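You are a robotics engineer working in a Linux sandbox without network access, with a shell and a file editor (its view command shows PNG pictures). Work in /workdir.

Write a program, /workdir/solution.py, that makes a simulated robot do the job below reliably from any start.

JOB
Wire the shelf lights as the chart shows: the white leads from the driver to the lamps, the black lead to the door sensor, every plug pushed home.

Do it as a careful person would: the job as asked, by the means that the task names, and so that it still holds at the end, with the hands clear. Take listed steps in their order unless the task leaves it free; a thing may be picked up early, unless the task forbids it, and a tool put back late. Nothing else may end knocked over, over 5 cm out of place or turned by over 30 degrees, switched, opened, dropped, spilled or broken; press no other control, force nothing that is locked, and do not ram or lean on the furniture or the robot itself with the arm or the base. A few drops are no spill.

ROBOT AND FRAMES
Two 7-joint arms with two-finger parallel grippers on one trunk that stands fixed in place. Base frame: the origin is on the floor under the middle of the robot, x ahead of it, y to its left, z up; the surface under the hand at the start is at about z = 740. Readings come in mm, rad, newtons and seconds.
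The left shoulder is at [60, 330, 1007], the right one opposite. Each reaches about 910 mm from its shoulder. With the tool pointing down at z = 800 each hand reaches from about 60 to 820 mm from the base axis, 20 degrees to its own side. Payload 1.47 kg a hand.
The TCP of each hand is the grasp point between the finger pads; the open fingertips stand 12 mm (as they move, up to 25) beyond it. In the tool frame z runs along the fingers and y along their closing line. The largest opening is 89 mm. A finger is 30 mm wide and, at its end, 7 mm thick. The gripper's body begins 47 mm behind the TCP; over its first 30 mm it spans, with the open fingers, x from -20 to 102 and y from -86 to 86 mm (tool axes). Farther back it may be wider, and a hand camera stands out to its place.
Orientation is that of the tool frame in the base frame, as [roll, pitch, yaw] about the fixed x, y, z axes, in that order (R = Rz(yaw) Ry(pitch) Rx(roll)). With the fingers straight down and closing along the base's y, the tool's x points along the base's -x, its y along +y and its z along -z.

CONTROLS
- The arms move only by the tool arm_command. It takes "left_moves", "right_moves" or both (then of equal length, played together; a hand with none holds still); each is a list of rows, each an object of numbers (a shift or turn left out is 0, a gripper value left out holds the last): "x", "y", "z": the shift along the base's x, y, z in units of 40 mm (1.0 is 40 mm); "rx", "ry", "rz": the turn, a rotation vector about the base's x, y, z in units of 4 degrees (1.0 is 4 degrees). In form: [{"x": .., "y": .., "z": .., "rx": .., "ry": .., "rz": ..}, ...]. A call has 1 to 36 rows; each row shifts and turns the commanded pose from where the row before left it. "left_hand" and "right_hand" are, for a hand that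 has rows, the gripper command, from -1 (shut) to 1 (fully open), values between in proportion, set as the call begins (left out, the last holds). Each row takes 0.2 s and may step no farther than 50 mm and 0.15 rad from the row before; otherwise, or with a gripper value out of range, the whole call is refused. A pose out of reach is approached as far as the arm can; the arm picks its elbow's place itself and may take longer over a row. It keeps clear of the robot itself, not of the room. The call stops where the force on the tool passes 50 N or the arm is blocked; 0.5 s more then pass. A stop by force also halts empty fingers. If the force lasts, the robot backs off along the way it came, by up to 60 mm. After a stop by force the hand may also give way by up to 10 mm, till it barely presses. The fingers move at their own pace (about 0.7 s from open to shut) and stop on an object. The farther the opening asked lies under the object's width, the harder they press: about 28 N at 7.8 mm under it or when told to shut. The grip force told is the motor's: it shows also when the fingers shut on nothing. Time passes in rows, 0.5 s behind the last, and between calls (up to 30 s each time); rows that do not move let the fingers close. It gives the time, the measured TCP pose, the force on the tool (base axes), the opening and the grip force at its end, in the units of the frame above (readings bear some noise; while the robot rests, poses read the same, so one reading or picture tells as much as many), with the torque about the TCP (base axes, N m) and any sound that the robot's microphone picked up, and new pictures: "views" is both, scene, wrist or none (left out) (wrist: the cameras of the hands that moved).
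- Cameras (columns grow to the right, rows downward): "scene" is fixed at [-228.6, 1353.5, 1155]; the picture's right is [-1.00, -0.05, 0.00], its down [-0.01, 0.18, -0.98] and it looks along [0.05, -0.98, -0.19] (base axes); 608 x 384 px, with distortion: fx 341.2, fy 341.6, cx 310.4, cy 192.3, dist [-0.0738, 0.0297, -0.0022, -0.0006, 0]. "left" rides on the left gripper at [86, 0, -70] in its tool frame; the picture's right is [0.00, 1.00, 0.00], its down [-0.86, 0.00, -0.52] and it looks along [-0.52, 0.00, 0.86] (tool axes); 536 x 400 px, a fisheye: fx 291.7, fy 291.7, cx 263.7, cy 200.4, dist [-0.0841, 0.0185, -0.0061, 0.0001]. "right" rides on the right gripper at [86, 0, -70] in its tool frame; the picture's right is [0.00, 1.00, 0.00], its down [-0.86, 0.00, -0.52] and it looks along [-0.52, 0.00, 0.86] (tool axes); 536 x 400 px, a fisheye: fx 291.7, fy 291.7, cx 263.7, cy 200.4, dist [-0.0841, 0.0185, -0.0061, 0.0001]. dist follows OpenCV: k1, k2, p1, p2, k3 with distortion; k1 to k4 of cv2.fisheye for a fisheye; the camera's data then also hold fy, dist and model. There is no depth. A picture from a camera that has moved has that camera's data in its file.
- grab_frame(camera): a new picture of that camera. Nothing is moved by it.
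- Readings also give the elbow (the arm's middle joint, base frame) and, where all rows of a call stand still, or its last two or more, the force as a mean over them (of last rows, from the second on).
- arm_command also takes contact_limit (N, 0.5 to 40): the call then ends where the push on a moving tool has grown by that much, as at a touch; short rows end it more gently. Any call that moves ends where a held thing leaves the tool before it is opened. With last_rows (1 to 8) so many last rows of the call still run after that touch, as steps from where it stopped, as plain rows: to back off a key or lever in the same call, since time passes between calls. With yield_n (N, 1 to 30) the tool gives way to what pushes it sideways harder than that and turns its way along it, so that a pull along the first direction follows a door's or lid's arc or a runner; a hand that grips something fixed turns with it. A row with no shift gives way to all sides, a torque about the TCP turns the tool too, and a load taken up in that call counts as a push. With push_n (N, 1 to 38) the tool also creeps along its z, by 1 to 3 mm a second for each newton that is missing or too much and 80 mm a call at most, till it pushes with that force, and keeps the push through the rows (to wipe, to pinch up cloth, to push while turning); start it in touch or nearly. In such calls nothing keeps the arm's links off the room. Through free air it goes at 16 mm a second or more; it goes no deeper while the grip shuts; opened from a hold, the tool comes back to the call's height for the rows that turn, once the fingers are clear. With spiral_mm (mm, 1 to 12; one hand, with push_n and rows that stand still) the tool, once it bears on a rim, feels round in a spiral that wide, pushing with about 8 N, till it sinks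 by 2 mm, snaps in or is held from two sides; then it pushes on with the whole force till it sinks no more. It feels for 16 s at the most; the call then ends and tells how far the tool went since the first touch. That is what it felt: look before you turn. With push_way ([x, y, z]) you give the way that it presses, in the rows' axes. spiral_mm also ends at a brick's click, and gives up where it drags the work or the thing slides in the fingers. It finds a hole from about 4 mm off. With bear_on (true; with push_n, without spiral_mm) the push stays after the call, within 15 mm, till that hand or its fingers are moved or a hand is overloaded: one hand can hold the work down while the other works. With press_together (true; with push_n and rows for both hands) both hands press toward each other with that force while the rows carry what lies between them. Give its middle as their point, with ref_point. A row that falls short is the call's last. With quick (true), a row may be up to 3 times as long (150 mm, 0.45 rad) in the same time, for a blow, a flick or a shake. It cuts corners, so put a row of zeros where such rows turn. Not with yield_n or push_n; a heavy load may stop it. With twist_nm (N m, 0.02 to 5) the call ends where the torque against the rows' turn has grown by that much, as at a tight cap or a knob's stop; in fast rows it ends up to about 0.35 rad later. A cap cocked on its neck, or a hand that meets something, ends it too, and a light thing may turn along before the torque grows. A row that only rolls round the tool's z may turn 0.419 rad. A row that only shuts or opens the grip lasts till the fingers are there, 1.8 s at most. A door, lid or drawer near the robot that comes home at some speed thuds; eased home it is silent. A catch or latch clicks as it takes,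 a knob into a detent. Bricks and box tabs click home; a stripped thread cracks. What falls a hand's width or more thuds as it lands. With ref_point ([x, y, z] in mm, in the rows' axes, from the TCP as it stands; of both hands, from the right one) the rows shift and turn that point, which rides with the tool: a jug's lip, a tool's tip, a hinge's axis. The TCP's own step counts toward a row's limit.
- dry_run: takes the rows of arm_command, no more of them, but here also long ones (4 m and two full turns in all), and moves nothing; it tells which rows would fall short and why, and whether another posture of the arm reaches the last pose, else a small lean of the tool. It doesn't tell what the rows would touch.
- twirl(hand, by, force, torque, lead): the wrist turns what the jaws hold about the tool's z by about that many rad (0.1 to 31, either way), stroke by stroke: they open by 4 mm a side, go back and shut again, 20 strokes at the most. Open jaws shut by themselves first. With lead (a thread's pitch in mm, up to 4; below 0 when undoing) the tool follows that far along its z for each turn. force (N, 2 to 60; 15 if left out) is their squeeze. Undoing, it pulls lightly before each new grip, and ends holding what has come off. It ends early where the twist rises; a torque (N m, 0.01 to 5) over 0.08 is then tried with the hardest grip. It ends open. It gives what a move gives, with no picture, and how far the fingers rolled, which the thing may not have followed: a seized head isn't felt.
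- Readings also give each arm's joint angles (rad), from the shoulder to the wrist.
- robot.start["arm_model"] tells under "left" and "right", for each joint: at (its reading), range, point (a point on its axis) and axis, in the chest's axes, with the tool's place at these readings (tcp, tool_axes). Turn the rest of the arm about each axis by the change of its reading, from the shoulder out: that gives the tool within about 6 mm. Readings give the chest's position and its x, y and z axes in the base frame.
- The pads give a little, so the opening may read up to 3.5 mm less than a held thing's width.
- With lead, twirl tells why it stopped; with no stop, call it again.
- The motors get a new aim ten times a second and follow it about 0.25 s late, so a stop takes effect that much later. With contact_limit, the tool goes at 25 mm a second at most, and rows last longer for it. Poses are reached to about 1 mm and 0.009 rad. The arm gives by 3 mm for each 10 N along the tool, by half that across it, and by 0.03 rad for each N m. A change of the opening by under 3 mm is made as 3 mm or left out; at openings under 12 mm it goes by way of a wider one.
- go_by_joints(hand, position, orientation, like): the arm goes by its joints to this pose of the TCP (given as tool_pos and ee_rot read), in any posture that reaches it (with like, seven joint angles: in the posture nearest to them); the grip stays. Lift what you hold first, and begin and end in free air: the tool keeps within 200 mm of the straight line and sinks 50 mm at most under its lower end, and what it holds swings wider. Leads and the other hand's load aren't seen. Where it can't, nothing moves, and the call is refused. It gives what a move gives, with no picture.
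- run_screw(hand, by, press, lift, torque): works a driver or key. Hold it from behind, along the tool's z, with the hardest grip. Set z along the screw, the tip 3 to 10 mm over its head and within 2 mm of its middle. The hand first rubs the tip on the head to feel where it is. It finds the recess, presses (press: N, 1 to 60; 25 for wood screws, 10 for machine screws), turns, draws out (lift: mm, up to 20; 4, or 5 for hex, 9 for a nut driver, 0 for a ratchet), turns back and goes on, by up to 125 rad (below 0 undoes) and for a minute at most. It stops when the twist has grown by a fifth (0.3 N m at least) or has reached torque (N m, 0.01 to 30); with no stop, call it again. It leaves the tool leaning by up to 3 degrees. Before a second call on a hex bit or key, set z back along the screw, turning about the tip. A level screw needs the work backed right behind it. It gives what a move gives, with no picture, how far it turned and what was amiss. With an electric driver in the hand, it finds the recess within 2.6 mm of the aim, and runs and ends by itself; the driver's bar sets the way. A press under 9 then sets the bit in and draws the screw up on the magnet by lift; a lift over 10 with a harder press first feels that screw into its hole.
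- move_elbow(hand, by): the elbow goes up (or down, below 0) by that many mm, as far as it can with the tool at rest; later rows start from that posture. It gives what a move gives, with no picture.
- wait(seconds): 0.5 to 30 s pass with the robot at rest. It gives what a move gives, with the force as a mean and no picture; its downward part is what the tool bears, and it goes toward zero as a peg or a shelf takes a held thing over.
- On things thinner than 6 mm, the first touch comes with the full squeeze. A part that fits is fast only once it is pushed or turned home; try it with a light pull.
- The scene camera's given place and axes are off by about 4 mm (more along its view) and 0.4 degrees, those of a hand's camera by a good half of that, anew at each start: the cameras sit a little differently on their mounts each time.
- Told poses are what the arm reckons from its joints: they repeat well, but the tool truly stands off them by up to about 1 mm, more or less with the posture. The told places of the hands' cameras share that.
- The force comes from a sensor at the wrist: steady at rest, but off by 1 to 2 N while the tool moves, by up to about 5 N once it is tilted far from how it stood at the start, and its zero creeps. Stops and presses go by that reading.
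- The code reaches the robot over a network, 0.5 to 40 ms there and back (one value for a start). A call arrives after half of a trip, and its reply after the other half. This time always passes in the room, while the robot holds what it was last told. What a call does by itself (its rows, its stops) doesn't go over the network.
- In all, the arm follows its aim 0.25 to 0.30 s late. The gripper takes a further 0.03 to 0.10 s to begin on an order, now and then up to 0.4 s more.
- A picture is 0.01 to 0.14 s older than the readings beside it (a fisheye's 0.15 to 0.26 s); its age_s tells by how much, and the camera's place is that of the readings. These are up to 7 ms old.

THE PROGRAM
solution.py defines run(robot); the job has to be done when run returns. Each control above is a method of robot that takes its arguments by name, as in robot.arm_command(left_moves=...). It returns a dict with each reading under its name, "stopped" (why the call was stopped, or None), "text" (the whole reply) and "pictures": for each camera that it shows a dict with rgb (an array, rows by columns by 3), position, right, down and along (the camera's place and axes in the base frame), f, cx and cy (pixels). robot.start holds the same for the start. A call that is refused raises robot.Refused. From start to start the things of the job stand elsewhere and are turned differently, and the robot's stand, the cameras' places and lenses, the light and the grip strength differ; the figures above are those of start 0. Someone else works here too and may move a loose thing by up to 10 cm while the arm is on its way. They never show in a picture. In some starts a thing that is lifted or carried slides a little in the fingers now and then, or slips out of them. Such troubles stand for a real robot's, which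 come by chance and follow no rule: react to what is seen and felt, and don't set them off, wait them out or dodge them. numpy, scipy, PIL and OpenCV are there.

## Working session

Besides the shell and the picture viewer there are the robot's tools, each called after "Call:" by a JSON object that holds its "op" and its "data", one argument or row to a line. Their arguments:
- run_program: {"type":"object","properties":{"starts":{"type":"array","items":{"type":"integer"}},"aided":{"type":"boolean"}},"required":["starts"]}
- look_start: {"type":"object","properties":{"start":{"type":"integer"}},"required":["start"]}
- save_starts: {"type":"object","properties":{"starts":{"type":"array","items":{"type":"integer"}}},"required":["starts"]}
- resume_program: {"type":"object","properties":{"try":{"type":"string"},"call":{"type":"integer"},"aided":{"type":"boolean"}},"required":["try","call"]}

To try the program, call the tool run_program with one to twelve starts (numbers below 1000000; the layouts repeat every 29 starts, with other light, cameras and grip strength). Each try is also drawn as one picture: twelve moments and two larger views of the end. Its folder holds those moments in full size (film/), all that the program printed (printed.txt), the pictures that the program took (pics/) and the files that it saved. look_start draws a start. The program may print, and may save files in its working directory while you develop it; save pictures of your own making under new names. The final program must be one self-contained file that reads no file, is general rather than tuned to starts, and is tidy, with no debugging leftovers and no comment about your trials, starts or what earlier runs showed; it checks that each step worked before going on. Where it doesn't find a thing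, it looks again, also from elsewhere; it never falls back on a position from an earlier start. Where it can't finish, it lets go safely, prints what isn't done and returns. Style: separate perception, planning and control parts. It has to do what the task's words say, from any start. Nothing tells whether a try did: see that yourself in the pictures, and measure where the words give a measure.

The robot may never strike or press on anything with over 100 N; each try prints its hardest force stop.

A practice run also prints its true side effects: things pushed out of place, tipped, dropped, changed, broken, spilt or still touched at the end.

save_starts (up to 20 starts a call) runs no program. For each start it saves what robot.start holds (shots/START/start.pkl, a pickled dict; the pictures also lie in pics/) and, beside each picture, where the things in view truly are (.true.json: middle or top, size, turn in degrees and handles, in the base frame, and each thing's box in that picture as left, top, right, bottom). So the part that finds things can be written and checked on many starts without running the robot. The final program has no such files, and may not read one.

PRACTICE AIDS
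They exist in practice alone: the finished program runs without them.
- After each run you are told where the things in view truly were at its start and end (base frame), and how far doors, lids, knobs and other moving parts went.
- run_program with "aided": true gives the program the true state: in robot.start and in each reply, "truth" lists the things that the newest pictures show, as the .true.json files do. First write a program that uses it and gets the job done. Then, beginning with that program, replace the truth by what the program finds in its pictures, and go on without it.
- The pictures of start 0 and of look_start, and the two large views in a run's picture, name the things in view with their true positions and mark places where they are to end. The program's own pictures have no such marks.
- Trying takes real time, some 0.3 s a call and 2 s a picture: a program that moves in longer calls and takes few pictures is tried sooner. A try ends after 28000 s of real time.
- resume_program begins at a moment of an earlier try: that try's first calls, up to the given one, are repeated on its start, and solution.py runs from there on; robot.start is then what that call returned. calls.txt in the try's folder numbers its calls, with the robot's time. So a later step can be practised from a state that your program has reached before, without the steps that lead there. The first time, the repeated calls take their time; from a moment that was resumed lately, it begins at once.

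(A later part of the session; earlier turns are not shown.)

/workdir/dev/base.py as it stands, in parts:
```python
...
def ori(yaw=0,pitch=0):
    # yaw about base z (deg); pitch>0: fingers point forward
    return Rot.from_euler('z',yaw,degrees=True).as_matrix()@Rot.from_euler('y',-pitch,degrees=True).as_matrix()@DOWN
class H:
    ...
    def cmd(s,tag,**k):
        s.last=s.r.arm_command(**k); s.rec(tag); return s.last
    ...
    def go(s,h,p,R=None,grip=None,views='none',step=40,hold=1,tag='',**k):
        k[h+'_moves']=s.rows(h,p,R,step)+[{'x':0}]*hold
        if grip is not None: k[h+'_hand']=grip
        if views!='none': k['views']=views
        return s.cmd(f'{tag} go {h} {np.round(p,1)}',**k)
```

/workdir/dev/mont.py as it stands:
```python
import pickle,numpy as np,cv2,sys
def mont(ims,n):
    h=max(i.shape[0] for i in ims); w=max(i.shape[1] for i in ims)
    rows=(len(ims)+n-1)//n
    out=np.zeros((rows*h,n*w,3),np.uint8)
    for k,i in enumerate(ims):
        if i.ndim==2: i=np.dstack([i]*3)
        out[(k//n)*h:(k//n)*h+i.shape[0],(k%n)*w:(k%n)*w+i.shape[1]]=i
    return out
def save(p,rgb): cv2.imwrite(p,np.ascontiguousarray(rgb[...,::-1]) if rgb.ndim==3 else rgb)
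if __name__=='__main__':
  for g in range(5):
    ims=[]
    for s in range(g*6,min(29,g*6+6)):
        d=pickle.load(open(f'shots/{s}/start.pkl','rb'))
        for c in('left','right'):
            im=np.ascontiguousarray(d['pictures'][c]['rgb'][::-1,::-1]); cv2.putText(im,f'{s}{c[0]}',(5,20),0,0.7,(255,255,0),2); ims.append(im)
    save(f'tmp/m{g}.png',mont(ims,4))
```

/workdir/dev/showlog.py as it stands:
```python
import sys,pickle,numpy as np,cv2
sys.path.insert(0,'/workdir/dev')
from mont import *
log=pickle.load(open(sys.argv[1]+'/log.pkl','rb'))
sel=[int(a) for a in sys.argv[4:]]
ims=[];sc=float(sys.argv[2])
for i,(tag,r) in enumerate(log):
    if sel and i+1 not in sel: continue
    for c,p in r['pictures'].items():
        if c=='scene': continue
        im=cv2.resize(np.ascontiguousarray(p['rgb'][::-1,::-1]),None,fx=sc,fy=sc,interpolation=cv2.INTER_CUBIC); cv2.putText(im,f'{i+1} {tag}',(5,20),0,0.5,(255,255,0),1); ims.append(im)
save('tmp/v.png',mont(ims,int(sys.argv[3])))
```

View /workdir/tmp/v1.png

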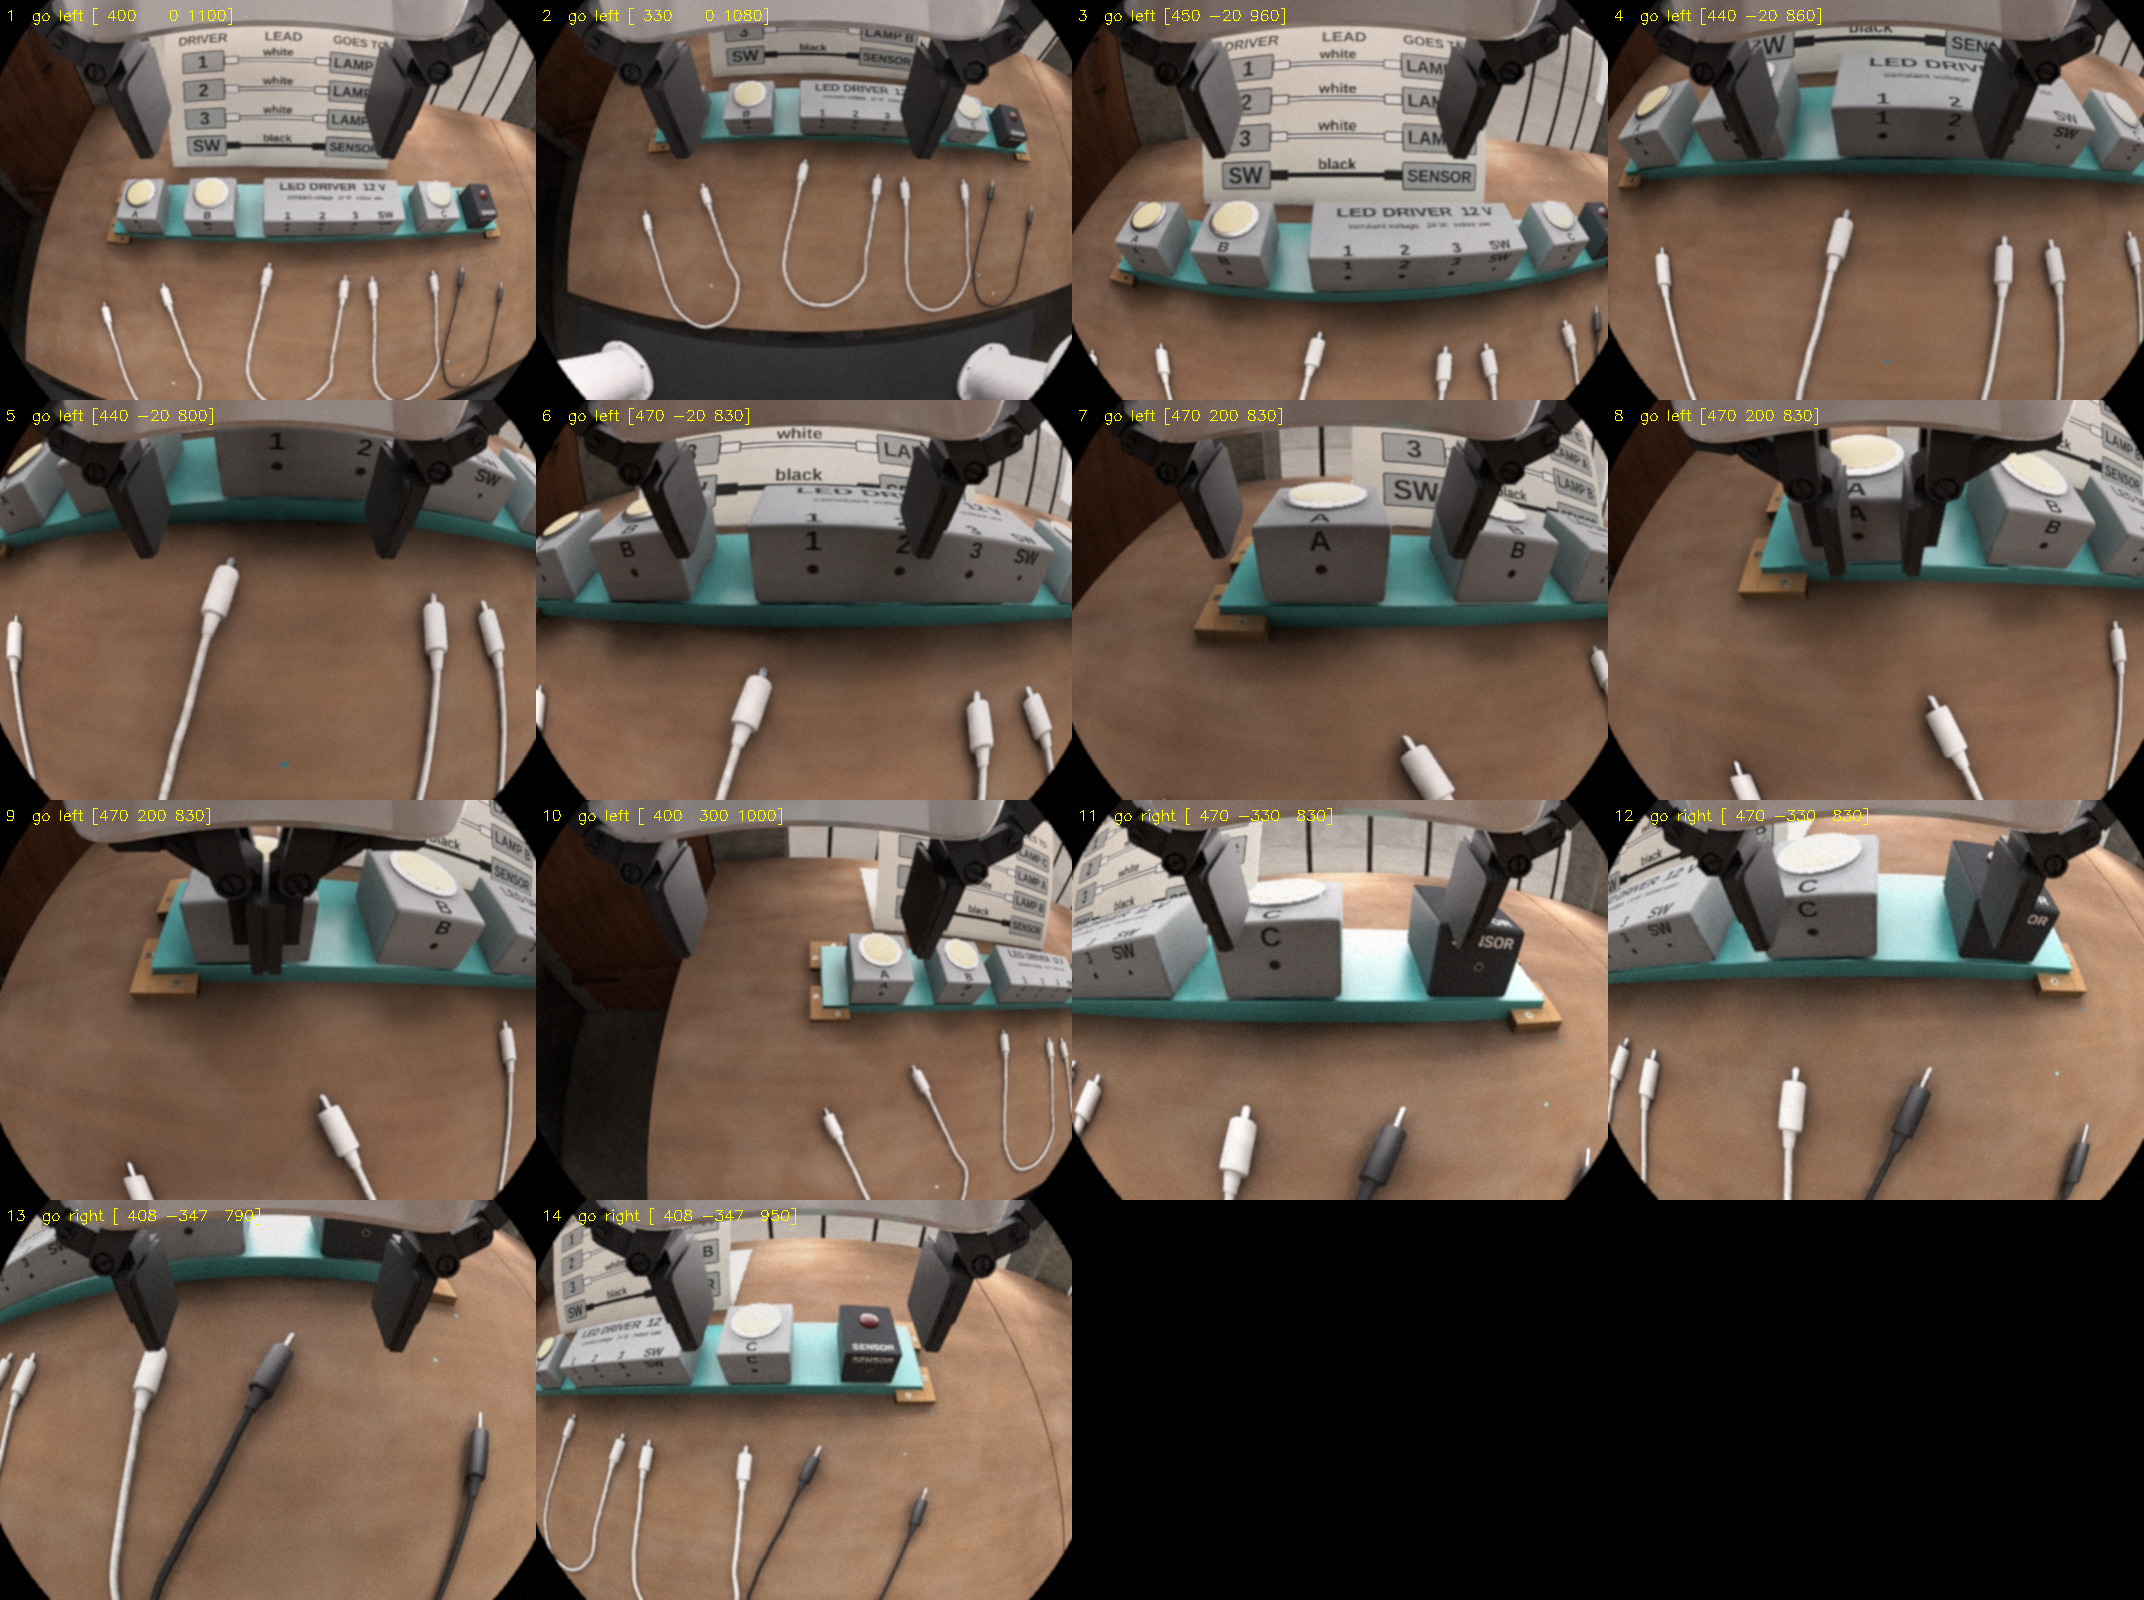

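View /workdir/tmp/v.png

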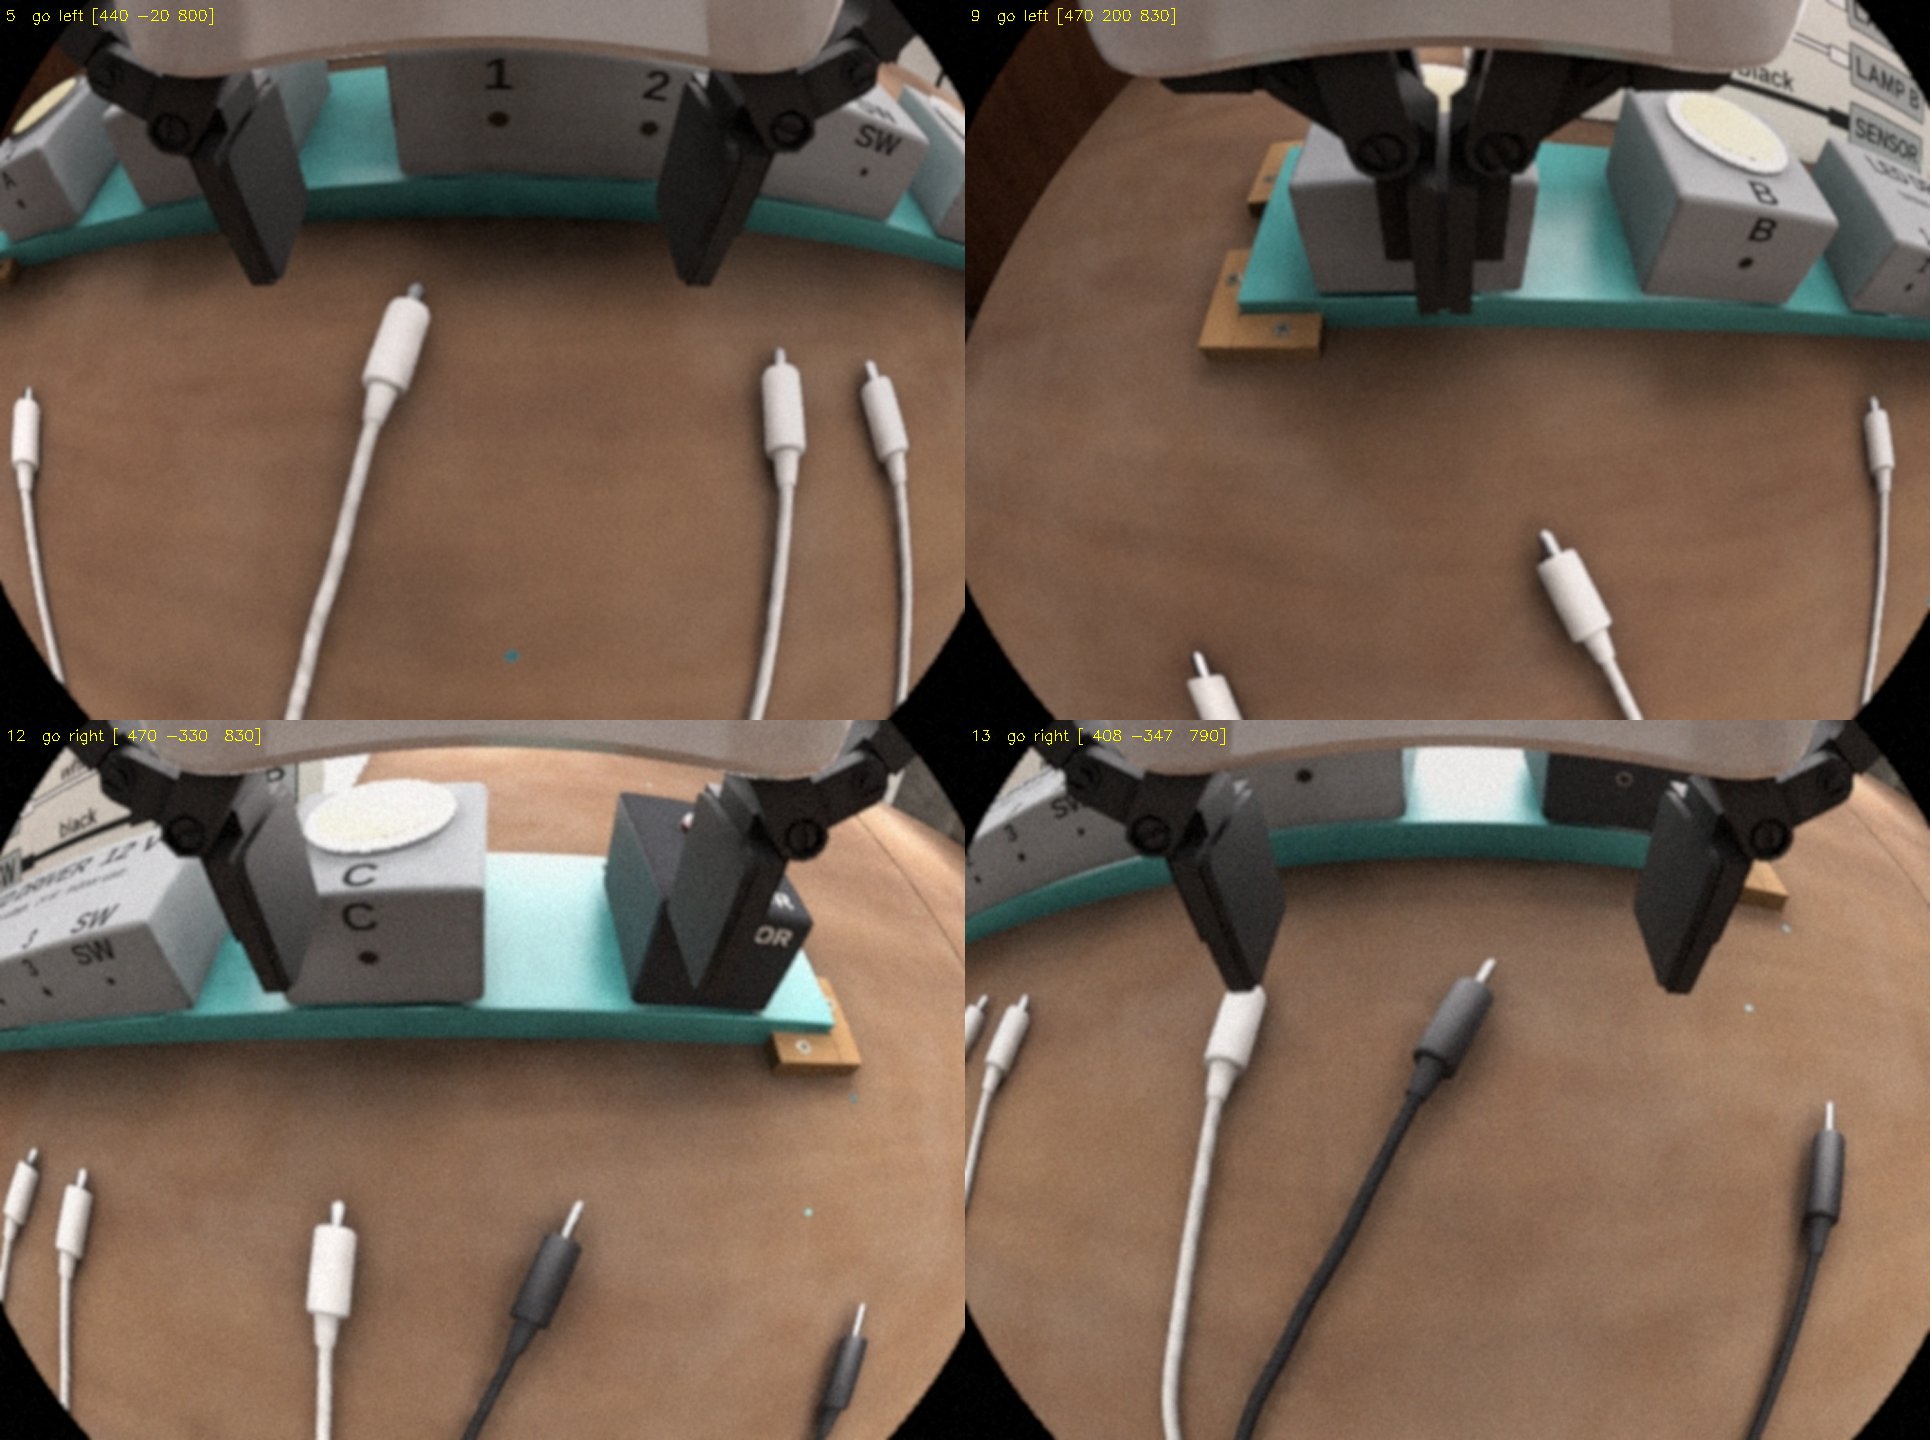

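```bash
cd /workdir; cat > dev/cam.py <<'E'
import numpy as np, cv2
class Cam:
    def __init__(s,p):
        s.rgb=p['rgb']; s.c=np.array(p['position'],float)
        R=np.array([p['right'],p['down'],p['along']],float); u,_,v=np.linalg.svd(R); s.R=u@v
        s.f=np.array([p['f'],p.get('fy',p['f'])]); s.pp=np.array([p['cx'],p['cy']]); s.k=np.array(p['dist'])
    def proj(s,P):
        q=(np.asarray(P,float)-s.c)@s.R.T; r=np.hypot(q[...,0],q[...,1])+1e-9; t=np.arctan2(r,q[...,2]); t2=t*t
        td=t*(1+t2*(s.k[0]+t2*(s.k[1]+t2*(s.k[2]+t2*s.k[3]))))
        return q[...,:2]*(td/r)[...,None]*s.f+s.pp
    def ray(s,uv):
        m=(np.asarray(uv,float)-s.pp)/s.f; td=np.linalg.norm(m,axis=-1)+1e-12; t=td.copy()
        for _ in range(20):
            t2=t*t; t=td/(1+t2*(s.k[0]+t2*(s.k[1]+t2*(s.k[2]+t2*s.k[3]))))
        d=np.concatenate([m*(np.sin(t)/td)[...,None],np.cos(t)[...,None]],-1)
        return d@s.R
    def plane(s,o,a,b,na,nb):
        P=np.array(o,float)+np.arange(na)[None,:,None]*np.array(a,float)+np.arange(nb)[:,None,None]*np.array(b,float)
        uv=s.proj(P).astype(np.float32)
        return cv2.remap(s.rgb,uv[...,0],uv[...,1],cv2.INTER_CUBIC)
def tri(cs,uvs):
    A=np.zeros((3,3));b=np.zeros(3)
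    for c,uv in zip(cs,uvs):
        d=c.ray(uv);M=np.eye(3)-np.outer(d,d);A+=M;b+=M@c.c
    X=np.linalg.solve(A,b); return X,[np.round(c.proj(X)-uv,2) for c,uv in zip(cs,uvs)]
def dark(c,uv,r=5):
    g=c.rgb.astype(float).mean(2)
    for _ in range(3):
        x,y=int(round(uv[0])),int(round(uv[1])); w=g[y-r:y+r+1,x-r:x+r+1]; m=np.clip((np.percentile(w,85)+w.min())/2-w,0,None)
        yy,xx=np.mgrid[-r:r+1,-r:r+1]; uv=np.array([x+(m*xx).sum()/m.sum(),y+(m*yy).sum()/m.sum()])
    return uv
E
cat > dev/t1.py <<'E'
import sys,pickle; sys.path.insert(0,'dev')
from cam import *; from mont import *
log=pickle.load(open('runs/004_start0/log.pkl','rb'))
C={i+1:Cam([p for c,p in r['pictures'].items() if c!='scene'][0]) for i,(t,r) in enumerate(log)}
def px(i,x,y):
    k=i-1; return np.array([535-(x-536*(k%4)),399-(y-400*(k//4))],float)
def T(*obs,r=5):
    cs=[C[o[0]] for o in obs]; return tri(cs,[dark(C[o[0]],px(*o),r) for o in obs])
print('1',T((4,1883,136),(5,277,466),(6,813,569),(3,1347,277)))
print('2',T((4,1953,138),(5,361,471),(6,899,572),(3,1402,277)))
print('3',T((6,969,574),(3,1452,274),r=3))
print('SW',T((6,1019,578),(5,480,496),(4,2059,150),r=3))
print('A',T((7,1321,569),(8,1858,536),(10,881,994),r=3))
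print('B',T((7,1511,574),(9,434,946),(6,634,572),r=3))
print('C',T((11,1274,965),(12,1813,932),(13,188,1231),r=4))
print('S',tri([C[11],C[13]],[px(11,1478,967),px(13,366,1233)]))
E
python3 dev/t1.py
```

```text
1 (array([499.23498426, -23.4447607 , 778.37338523]), [array([0.17, 0.71]), array([0.43, 0.13]), array([-0.12, -0.52]), array([-0.33, -0.33])])
2 (array([499.07348736, -73.33621457, 778.26109247]), [array([0.36, 0.69]), array([0.57, 0.31]), array([-0.55, -0.61]), array([-0.33, -0.34])])
3 (array([ 499.63940728, -122.97378919,  777.9780393 ]), [array([-0.06, -0.04]), array([0.04, 0.02])])
SW (array([ 498.71806833, -173.19169731,  777.97505729]), [array([-0.92, -0.56]), array([0.39, 0.11]), array([0.4 , 0.53])])
A (array([496.70644378, 211.61979041, 779.93362522]), [array([-0.27, -0.33]), array([ 1.03, -0.63]), array([-0.36,  0.42])])
B (array([499.30606863,  91.4653138 , 778.19220057]), [array([-0.83,  0.29]), array([0.62, 0.96]), array([ 0.15, -1.14])])
C (array([ 500.99680305, -291.25705351,  781.3615241 ]), [array([-0.19, -0.69]), array([-0.03,  0.29]), array([0.2 , 0.28])])
S (array([ 504.47270156, -413.53910428,  779.24963634]), [array([ 0.18, -0.19]), array([-0.16,  0.14])])
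```

```bash
cd /workdir; cat >> dev/base.py <<'E'
    def turn(s,h,deg,**k):
        n=int(np.ceil(abs(deg)/8)); k[h+'_moves']=[dict(rz=deg/n/4)]*n
        return s.cmd(f'turn {h} {deg}',**k)
    def rel(s,h,d,n=1,tag='',hold=0,**k):
        k[h+'_moves']=[dict(x=d[0]/n/40,y=d[1]/n/40,z=d[2]/n/40)]*n+[{'x':0}]*hold
        return s.cmd(f'{tag} rel {h} {np.round(d,1)}',**k)
def far(yaw=0,pitch=0):
    return Rot.from_euler('z',yaw,degrees=True).as_matrix()@Rot.from_euler('y',-pitch,degrees=True).as_matrix()@np.diag([1.,-1,-1])
def G(mm): return mm/89*2-1
E
cat > dev/ex2.py <<'E'
def run(robot):
    h=H(robot)
    h.go('left',[380,100,1050],ori())
    h.turn('left',180)
    h.go('left',[350,0,1030],far(0,15),views='wrist',hold=2)
    h.go('left',[380,-20,810],far(0,30),views='wrist',hold=2)
    h.go('left',[380,80,790],far(0,0),views='wrist',hold=2)
    for w in (0,13,22,30,45):
        h.go('left',[380,80,775],far(0,0),grip=G(w),hold=4)
        h.rel('left',[0,0,-25],n=12,contact_limit=3,views='wrist',tag=f'touch {w}')
        h.rel('left',[0,0,0],n=3)
    h.go('left',[380,80,800],far(0,0),grip=G(30))
    a=np.radians(-11); d=np.array([np.cos(a),np.sin(a),0])
    p=np.array([436,5,0])-5*d
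    h.go('left',p+[0,0,810],far(-11,0),views='wrist',hold=2)
    h.go('left',p+[0,0,775],far(-11,0),views='wrist',hold=2)
    h.rel('left',[0,0,-25],n=12,contact_limit=3,views='wrist',tag='touch')
    h.rel('left',[0,0,3],n=1,hold=1)
E
cat dev/base.py dev/ex2.py > solution.py; cat > dev/brief.py <<'E'
import sys,pickle,numpy as np
log=pickle.load(open(sys.argv[1]+'/log.pkl','rb'))
for i,(tag,r) in enumerate(log):
    h='right' if 'right' in tag else 'left'
    known=('stopped','text','clock','pictures','truth','chest position','chest axes')
    ex={k:v for k,v in r.items() if k not in known and not k.startswith(('left_','right_')) and 'allow' not in k}
    print(i+1,tag,'|',r['clock'],r[h+'_tool_pos'],r[h+'_ee_rot'],'F',r.get(h+'_mean force',r[h+'_wrist_force']),'T',r[h+'_wrist_torque'],'w',r[h+'_grip_width'],r[h+'_gripper_force'],r['stopped'] or '',ex or '', r[h+'_joint angles'] if len(sys.argv)>2 else '')
E
```

```text
(no output)
```

Call:
{"op": "run_program", "data": {
  "starts": [0],
  "aided": true
}}

```text
start 0: the program ran to its end; ended at 42 s after 25 calls; force stops 0; side effects: none; picture: runs/005_start0/film.png
truly, at the start (base frame, mm): white lead middle [286.0, -217.0, 743.0]; white lead plug middle [407.0, -161.0, 746.0], turned -90.0 degrees; white lead plug middle [407.0, -281.0, 746.0], turned -92.0 degrees; white lead middle [261.0, 168.0, 743.0]; white lead plug middle [348.0, 271.0, 746.0], turned -66.0 degrees; white lead plug middle [396.0, 161.0, 746.0], turned -66.0 degrees; white lead middle [306.0, -31.0, 743.0]; white lead plug middle [436.0, 5.0, 746.0], turned -101.0 degrees; white lead plug middle [413.0, -113.0, 746.0], turned -101.0 degrees; black lead middle [270.0, -352.0, 743.0]; black lead plug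 middle [408.0, -347.0, 746.0], turned -114.0 degrees; black lead plug middle [357.0, -456.0, 746.0], turned -115.0 degrees; wiring chart middle [744.0, -21.0, 873.0], turned -90.0 degrees
truly, at the end (base frame, mm): white lead middle [286.0, -217.0, 743.0]; white lead plug middle [407.0, -161.0, 746.0], turned -90.0 degrees; white lead plug middle [407.0, -281.0, 746.0], turned -92.0 degrees; white lead middle [261.0, 168.0, 743.0]; white lead plug middle [348.0, 271.0, 746.0], turned -66.0 degrees; white lead plug middle [396.0, 161.0, 746.0], turned -66.0 degrees; white lead middle [306.0, -31.0, 743.0]; white lead plug middle [436.0, 5.0, 746.0], turned -101.0 degrees; white lead plug middle [413.0, -113.0, 746.0], turned -101.0 degrees; black lead middle [270.0, -352.0, 743.0]; black lead plug middle [408.0, -347.0, 746.0], turned -114.0 degrees; black lead plug middle [357.0, -456.0, 746.0], turned -115.0 degrees; wiring chart middle [744.0, -21.0, 873.0], turned -90.0 degrees
7, -0.56]
left_wrist_torque: [-0.02, 0.03, 0.01]
left_grip_width: 30.1
left_gripper_force: 0.0
left_joint angles: [-0.202, 0.642, 0.96, 2.107, -0.764, 0.789, 1.052]
left_elbow: [264.1, 328.0, 1222.9]
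right_tool_pos: [417.5, -397.9, 1020.2]
right_ee_rot: [-3.141, 0.002, -3.141]
right_wrist_force: [-0.2, 0.6, -0.3]
right_mean force: [-0.16, 0.54, -0.2]
right_wrist_torque: [-0.08, -0.05, -0.01]
right_grip_width: 88.7
right_gripper_force: 0.1
right_joint angles: [-1.026, -0.525, 0.684, 2.257, 0.333, 1.319, 2.644]
right_elbow: [31.0, -217.1, 1281.1]
left joints allow a turn about the tool's z of: [4.363, -3.142]
chest position: [0.1, 0.1, 1007.0]
chest axes: [[1.0, 0.0, 0.0], [0.0, 1.0, 0.0], [0.0, 0.0, 1.0]]
--- 24 touch rel left [  0   0 -25]
clock: 41.4
left_tool_pos: [430.6, 6.1, 764.8]
left_ee_rot: [-3.142, 0.0, -0.19]
left_wrist_force: [0.4, 0.3, 0.6]
left_wrist_torque: [-0.02, 0.05, 0.01]
left_grip_width: 30.1
left_gripper_force: 0.1
left_joint angles: [-0.182, 0.661, 0.932, 2.105, -0.785, 0.771, 1.066]
left_elbow: [269.0, 325.0, 1218.9]
right_tool_pos: [417.5, -397.8, 1020.2]
right_ee_rot: [-3.141, 0.002, -3.141]
right_wrist_force: [-0.3, 0.6, -0.2]
right_wrist_torque: [-0.09, -0.06, -0.01]
right_grip_width: 88.7
right_gripper_force: 0.0
right_joint angles: [-1.026, -0.525, 0.684, 2.257, 0.333, 1.319, 2.644]
right_elbow: [31.0, -217.1, 1281.1]
left joints allow a turn about the tool's z of: [4.363, -3.142]
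chest position: [0.1, 0.1, 1007.0]
chest axes: [[1.0, 0.0, 0.0], [0.0, 1.0, 0.0], [0.0, 0.0, 1.0]]
stopped in row 7 (left hand): the force on the tool changed by as much as was asked; the commanded pose now lies on the row's line, as far along as the tool got
--- 25  rel left [0 0 3]
clock: 42.4
left_tool_pos: [430.6, 5.9, 768.0]
left_ee_rot: [-3.142, 0.0, -0.19]
left_wrist_force: [0.1, 0.2, -0.1]
left_wrist_torque: [-0.02, 0.02, 0.0]
left_grip_width: 30.1
left_gripper_force: 0.1
left_joint angles: [-0.187, 0.654, 0.939, 2.107, -0.778, 0.777, 1.061]
left_elbow: [267.1, 326.1, 1221.0]
right_tool_pos: [417.5, -397.8, 1020.2]
right_ee_rot: [-3.141, 0.002, -3.141]
right_wrist_force: [-0.3, 0.6, -0.1]
right_wrist_torque: [-0.08, -0.06, -0.01]
right_grip_width: 88.7
right_gripper_force: 0.1
right_joint angles: [-1.026, -0.525, 0.684, 2.257, 0.333, 1.319, 2.644]
right_elbow: [31.0, -217.1, 1281.1]
left joints allow a turn about the tool's z of: [4.363, -3.142]
chest position: [0.1, 0.1, 1007.0]
chest axes: [[1.0, 0.0, 0.0], [0.0, 1.0, 0.0], [0.0, 0.0, 1.0]]
```

```bash
cd /workdir; R=$(ls -d runs/* | tail -1); python3 dev/brief.py $R j;  python3 dev/showlog.py $R 1 4
```

```text
1  go left [ 380  100 1050] | 1.4 [380.6, 100.0, 1049.6] [3.141, 0.0, 3.141] F [0.3, 0.3, 0.4] T [-0.04, 0.04, 0.02] w 88.7 0.1   [0.506, -0.288, 0.101, 2.098, 0.03, 1.33, -2.545]
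2 turn left 180 | 6.6 [380.1, 100.2, 1049.8] [3.138, 0.001, 0.0] F [0.1, 0.3, -0.1] T [-0.03, 0.0, 0.0] w 88.7 0.0   [0.108, -0.325, 0.438, 2.098, 0.143, 1.34, 0.494]
3  go left [ 350    0 1030] | 8.1 [349.7, 0.1, 1030.1] [-3.14, -0.262, 0.0] F [0.19, -0.17, -0.06] T [-0.04, 0.03, -0.01] w 88.7 0.1   [0.159, -0.346, 0.698, 2.183, 0.028, 1.054, 0.836]
4  go left [380 -20 810] | 10.3 [380.8, -21.0, 810.3] [3.14, -0.522, 0.005] F [0.82, 0.1, -0.28] T [-0.01, 0.03, 0.0] w 88.7 0.0   [-0.005, 0.325, 0.953, 2.367, -1.325, 0.681, 2.009]
5  go left [380  80 790] | 12.3 [379.6, 80.3, 789.4] [-3.14, -0.004, 0.002] F [0.02, 0.3, 0.25] T [-0.01, 0.01, 0.0] w 88.7 0.1   [-0.597, 0.396, 1.222, 2.449, -0.646, 0.653, 1.138]
6  go left [380  80 775] | 13.9 [379.9, 80.4, 775.1] [-3.138, -0.002, -0.005] F [0.31, 0.12, -0.1] T [-0.01, 0.03, -0.01] w 0.0 22.4   [-0.524, 0.428, 1.134, 2.443, -0.702, 0.63, 1.168]
7 touch 0 rel left [  0   0 -25] | 15.9 [380.3, 79.8, 764.4] [-3.138, -0.002, -0.007] F [0.4, 0.2, 0.5] T [-0.02, 0.07, 0.01] w 0.0 22.4 stopped in row 7 (left hand): the force on the tool changed by as much as was asked; the commanded pose now lies on the row's line, as far along as the tool got {'stopped in row 7 (left hand)': "the force on the tool changed by as much as was asked; the commanded pose now lies on the row's line, as far along as the tool got"} [-0.471, 0.454, 1.073, 2.438, -0.744, 0.611, 1.196]
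8  rel left [0 0 0] | 17.1 [380.2, 79.9, 764.4] [-3.138, -0.002, -0.007] F [0.47, 0.08, 0.41] T [-0.02, 0.07, 0.01] w 0.0 23.1   [-0.471, 0.452, 1.073, 2.438, -0.744, 0.611, 1.196]
9  go left [380  80 775] | 18.6 [380.4, 80.2, 774.7] [3.136, 0.007, 0.002] F [0.35, 0.38, 0.19] T [-0.03, 0.09, 0.01] w 12.8 0.1   [-0.527, 0.431, 1.133, 2.442, -0.686, 0.625, 1.157]
10 touch 13 rel left [  0   0 -25] | 20.5 [380.4, 80.8, 765.4] [3.137, 0.005, 0.003] F [-0.1, 0.1, 0.9] T [0.03, 0.0, 0.01] w 12.8 0.2 stopped in row 7 (left hand): the force on the tool changed by as much as was asked; the commanded pose now lies on the row's line, as far along as the tool got {'stopped in row 7 (left hand)': "the force on the tool changed by as much as was asked; the commanded pose now lies on the row's line, as far along as the tool got"} [-0.482, 0.45, 1.079, 2.44, -0.723, 0.607, 1.182]
11  rel left [0 0 0] | 21.7 [379.5, 79.8, 765.2] [3.136, 0.007, 0.002] F [0.12, 0.17, 0.33] T [-0.03, 0.03, 0.01] w 12.8 0.1   [-0.48, 0.45, 1.079, 2.44, -0.721, 0.606, 1.183]
12  go left [380  80 775] | 23.2 [380.2, 80.9, 775.0] [-3.138, -0.002, 0.002] F [0.11, 0.32, 0.35] T [-0.04, 0.06, 0.0] w 22.0 0.1   [-0.511, 0.417, 1.122, 2.445, -0.686, 0.623, 1.164]
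13 touch 22 rel left [  0   0 -25] | 25.1 [380.2, 79.8, 765.3] [-3.138, -0.002, 0.002] F [0.2, 0.2, 0.2] T [-0.02, 0.06, 0.0] w 22.0 0.0 stopped in row 7 (left hand): the force on the tool changed by as much as was asked; the commanded pose now lies on the row's line, as far along as the tool got {'stopped in row 7 (left hand)': "the force on the tool changed by as much as was asked; the commanded pose now lies on the row's line, as far along as the tool got"} [-0.463, 0.442, 1.066, 2.438, -0.724, 0.606, 1.19]
14  rel left [0 0 0] | 26.3 [380.3, 80.0, 765.3] [-3.138, -0.002, 0.002] F [0.15, 0.0, 0.2] T [-0.03, 0.06, 0.01] w 22.0 0.3   [-0.463, 0.442, 1.066, 2.438, -0.724, 0.606, 1.19]
15  go left [380  80 775] | 27.9 [380.6, 80.6, 775.1] [-3.138, -0.002, 0.002] F [-0.09, 0.27, 0.18] T [-0.01, 0.0, 0.0] w 30.1 0.0   [-0.506, 0.415, 1.117, 2.443, -0.679, 0.621, 1.159]
16 touch 30 rel left [  0   0 -25] | 29.7 [380.5, 79.7, 765.1] [-3.138, -0.002, 0.002] F [0.1, 0.3, 0.8] T [-0.01, 0.03, -0.01] w 30.1 0.0 stopped in row 7 (left hand): the force on the tool changed by as much as was asked; the commanded pose now lies on the row's line, as far along as the tool got {'stopped in row 7 (left hand)': "the force on the tool changed by as much as was asked; the commanded pose now lies on the row's line, as far along as the tool got"} [-0.457, 0.438, 1.061, 2.44, -0.719, 0.602, 1.187]
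17  rel left [0 0 0] | 30.9 [380.5, 79.8, 765.1] [-3.138, -0.002, 0.002] F [0.26, -0.06, 0.54] T [-0.01, 0.04, 0.0] w 30.1 0.1   [-0.457, 0.438, 1.061, 2.44, -0.719, 0.602, 1.187]
18  go left [380  80 775] | 32.5 [379.4, 80.3, 774.7] [3.136, -0.002, -0.003] F [0.27, 0.31, -0.05] T [-0.03, 0.06, 0.01] w 44.8 0.0   [-0.513, 0.41, 1.119, 2.452, -0.674, 0.606, 1.147]
19 touch 45 rel left [  0   0 -25] | 34.5 [379.1, 80.4, 763.8] [3.138, 0.0, -0.003] F [0.3, 0.3, 0.9] T [0.03, 0.09, 0.0] w 45.2 0.1 stopped in row 7 (left hand): the force on the tool changed by as much as was asked; the commanded pose now lies on the row's line, as far along as the tool got {'stopped in row 7 (left hand)': "the force on the tool changed by as much as was asked; the commanded pose now lies on the row's line, as far along as the tool got"} [-0.457, 0.436, 1.056, 2.447, -0.717, 0.588, 1.176]
20  rel left [0 0 0] | 35.7 [379.2, 80.4, 763.9] [3.136, -0.002, -0.003] F [0.14, 0.23, 0.98] T [0.03, 0.09, 0.01] w 45.2 0.2   [-0.459, 0.436, 1.056, 2.449, -0.717, 0.586, 1.176]
21  go left [380  80 800] | 36.7 [380.9, 80.3, 799.3] [-3.14, 0.005, -0.002] F [0.3, 0.3, 0.2] T [-0.03, 0.05, 0.0] w 30.1 0.1   [-0.616, 0.347, 1.246, 2.443, -0.55, 0.663, 1.061]
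22  go left [431.1   6.  810. ] | 38.2 [430.8, 5.8, 810.2] [-3.14, 0.0, -0.19] F [0.69, 0.12, -0.14] T [-0.04, 0.05, 0.01] w 30.1 0.0   [-0.272, 0.585, 1.054, 2.101, -0.691, 0.853, 1.007]
23  go left [431.1   6.  775. ] | 39.4 [430.8, 6.1, 775.0] [-3.142, 0.0, -0.19] F [0.57, 0.07, -0.56] T [-0.02, 0.03, 0.01] w 30.1 0.0   [-0.202, 0.642, 0.96, 2.107, -0.764, 0.789, 1.052]
24 touch rel left [  0   0 -25] | 41.4 [430.6, 6.1, 764.8] [-3.142, 0.0, -0.19] F [0.4, 0.3, 0.6] T [-0.02, 0.05, 0.01] w 30.1 0.1 stopped in row 7 (left hand): the force on the tool changed by as much as was asked; the commanded pose now lies on the row's line, as far along as the tool got {'stopped in row 7 (left hand)': "the force on the tool changed by as much as was asked; the commanded pose now lies on the row's line, as far along as the tool got"} [-0.182, 0.661, 0.932, 2.105, -0.785, 0.771, 1.066]
25  rel left [0 0 3] | 42.4 [430.6, 5.9, 768.0] [-3.142, 0.0, -0.19] F [0.1, 0.2, -0.1] T [-0.02, 0.02, 0.0] w 30.1 0.1   [-0.187, 0.654, 0.939, 2.107, -0.778, 0.777, 1.061]
```

View /workdir/tmp/v.png

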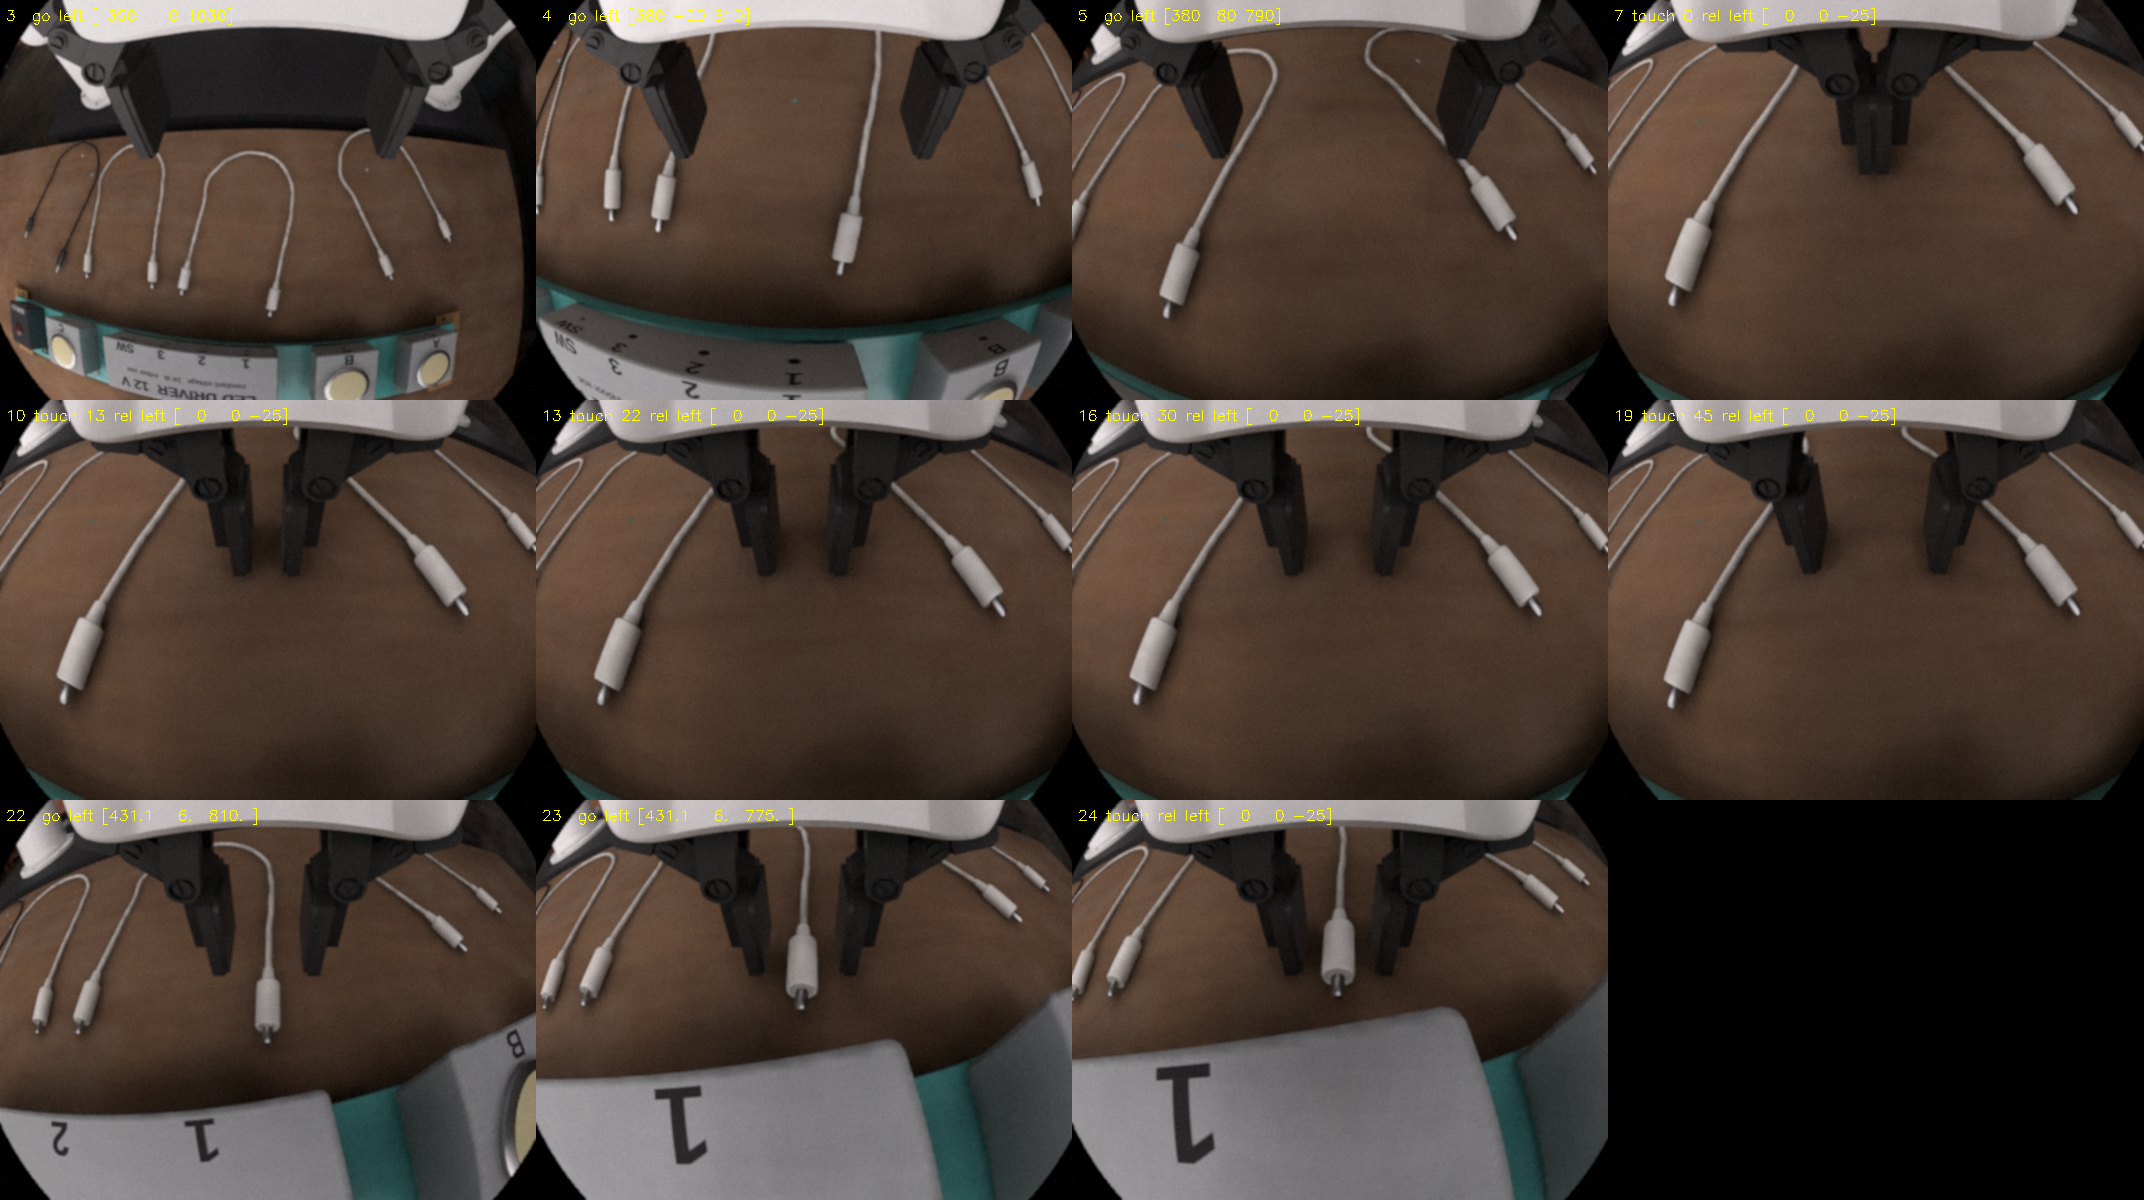

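```bash
cd /workdir; cat > dev/t2.py <<'E'
import sys,pickle; sys.path.insert(0,'dev')
from cam import *; from mont import *
log=pickle.load(open('runs/004_start0/log.pkl','rb'))
C={i+1:Cam([p for c,p in r['pictures'].items() if c!='scene'][0]) for i,(t,r) in enumerate(log)}
ims=[]
s=0.4
for i,x in ((6,499.2),(3,499.2),(7,499),(11,501),(12,501)):
    im=C[i].plane([x,290,850],[0,-s,0],[0,0,-s],int(780/s),int(120/s)).copy()
    for z in range(740,850,10):
        cv2.line(im,(0,int((850-z)/s)),(im.shape[1],int((850-z)/s)),(255,255,0) if z%50==0 else (90,90,0),1) if z%10==0 and 0 else None
        for y in range(-450,290,50):
            u,v=int((290-y)/s),int((850-z)/s); cv2.line(im,(u-3,v),(u+3,v),(255,255,0),1)
            if z==840: cv2.putText(im,str(y),(u-15,v-5),0,0.4,(255,255,0))
        cv2.putText(im,str(z),(0,int((850-z)/s)+4),0,0.4,(255,255,0))
    ims.append(im)
save('tmp/v.png',np.vstack(ims))
E
python3 dev/t2.py
```

```text
(no output)
```

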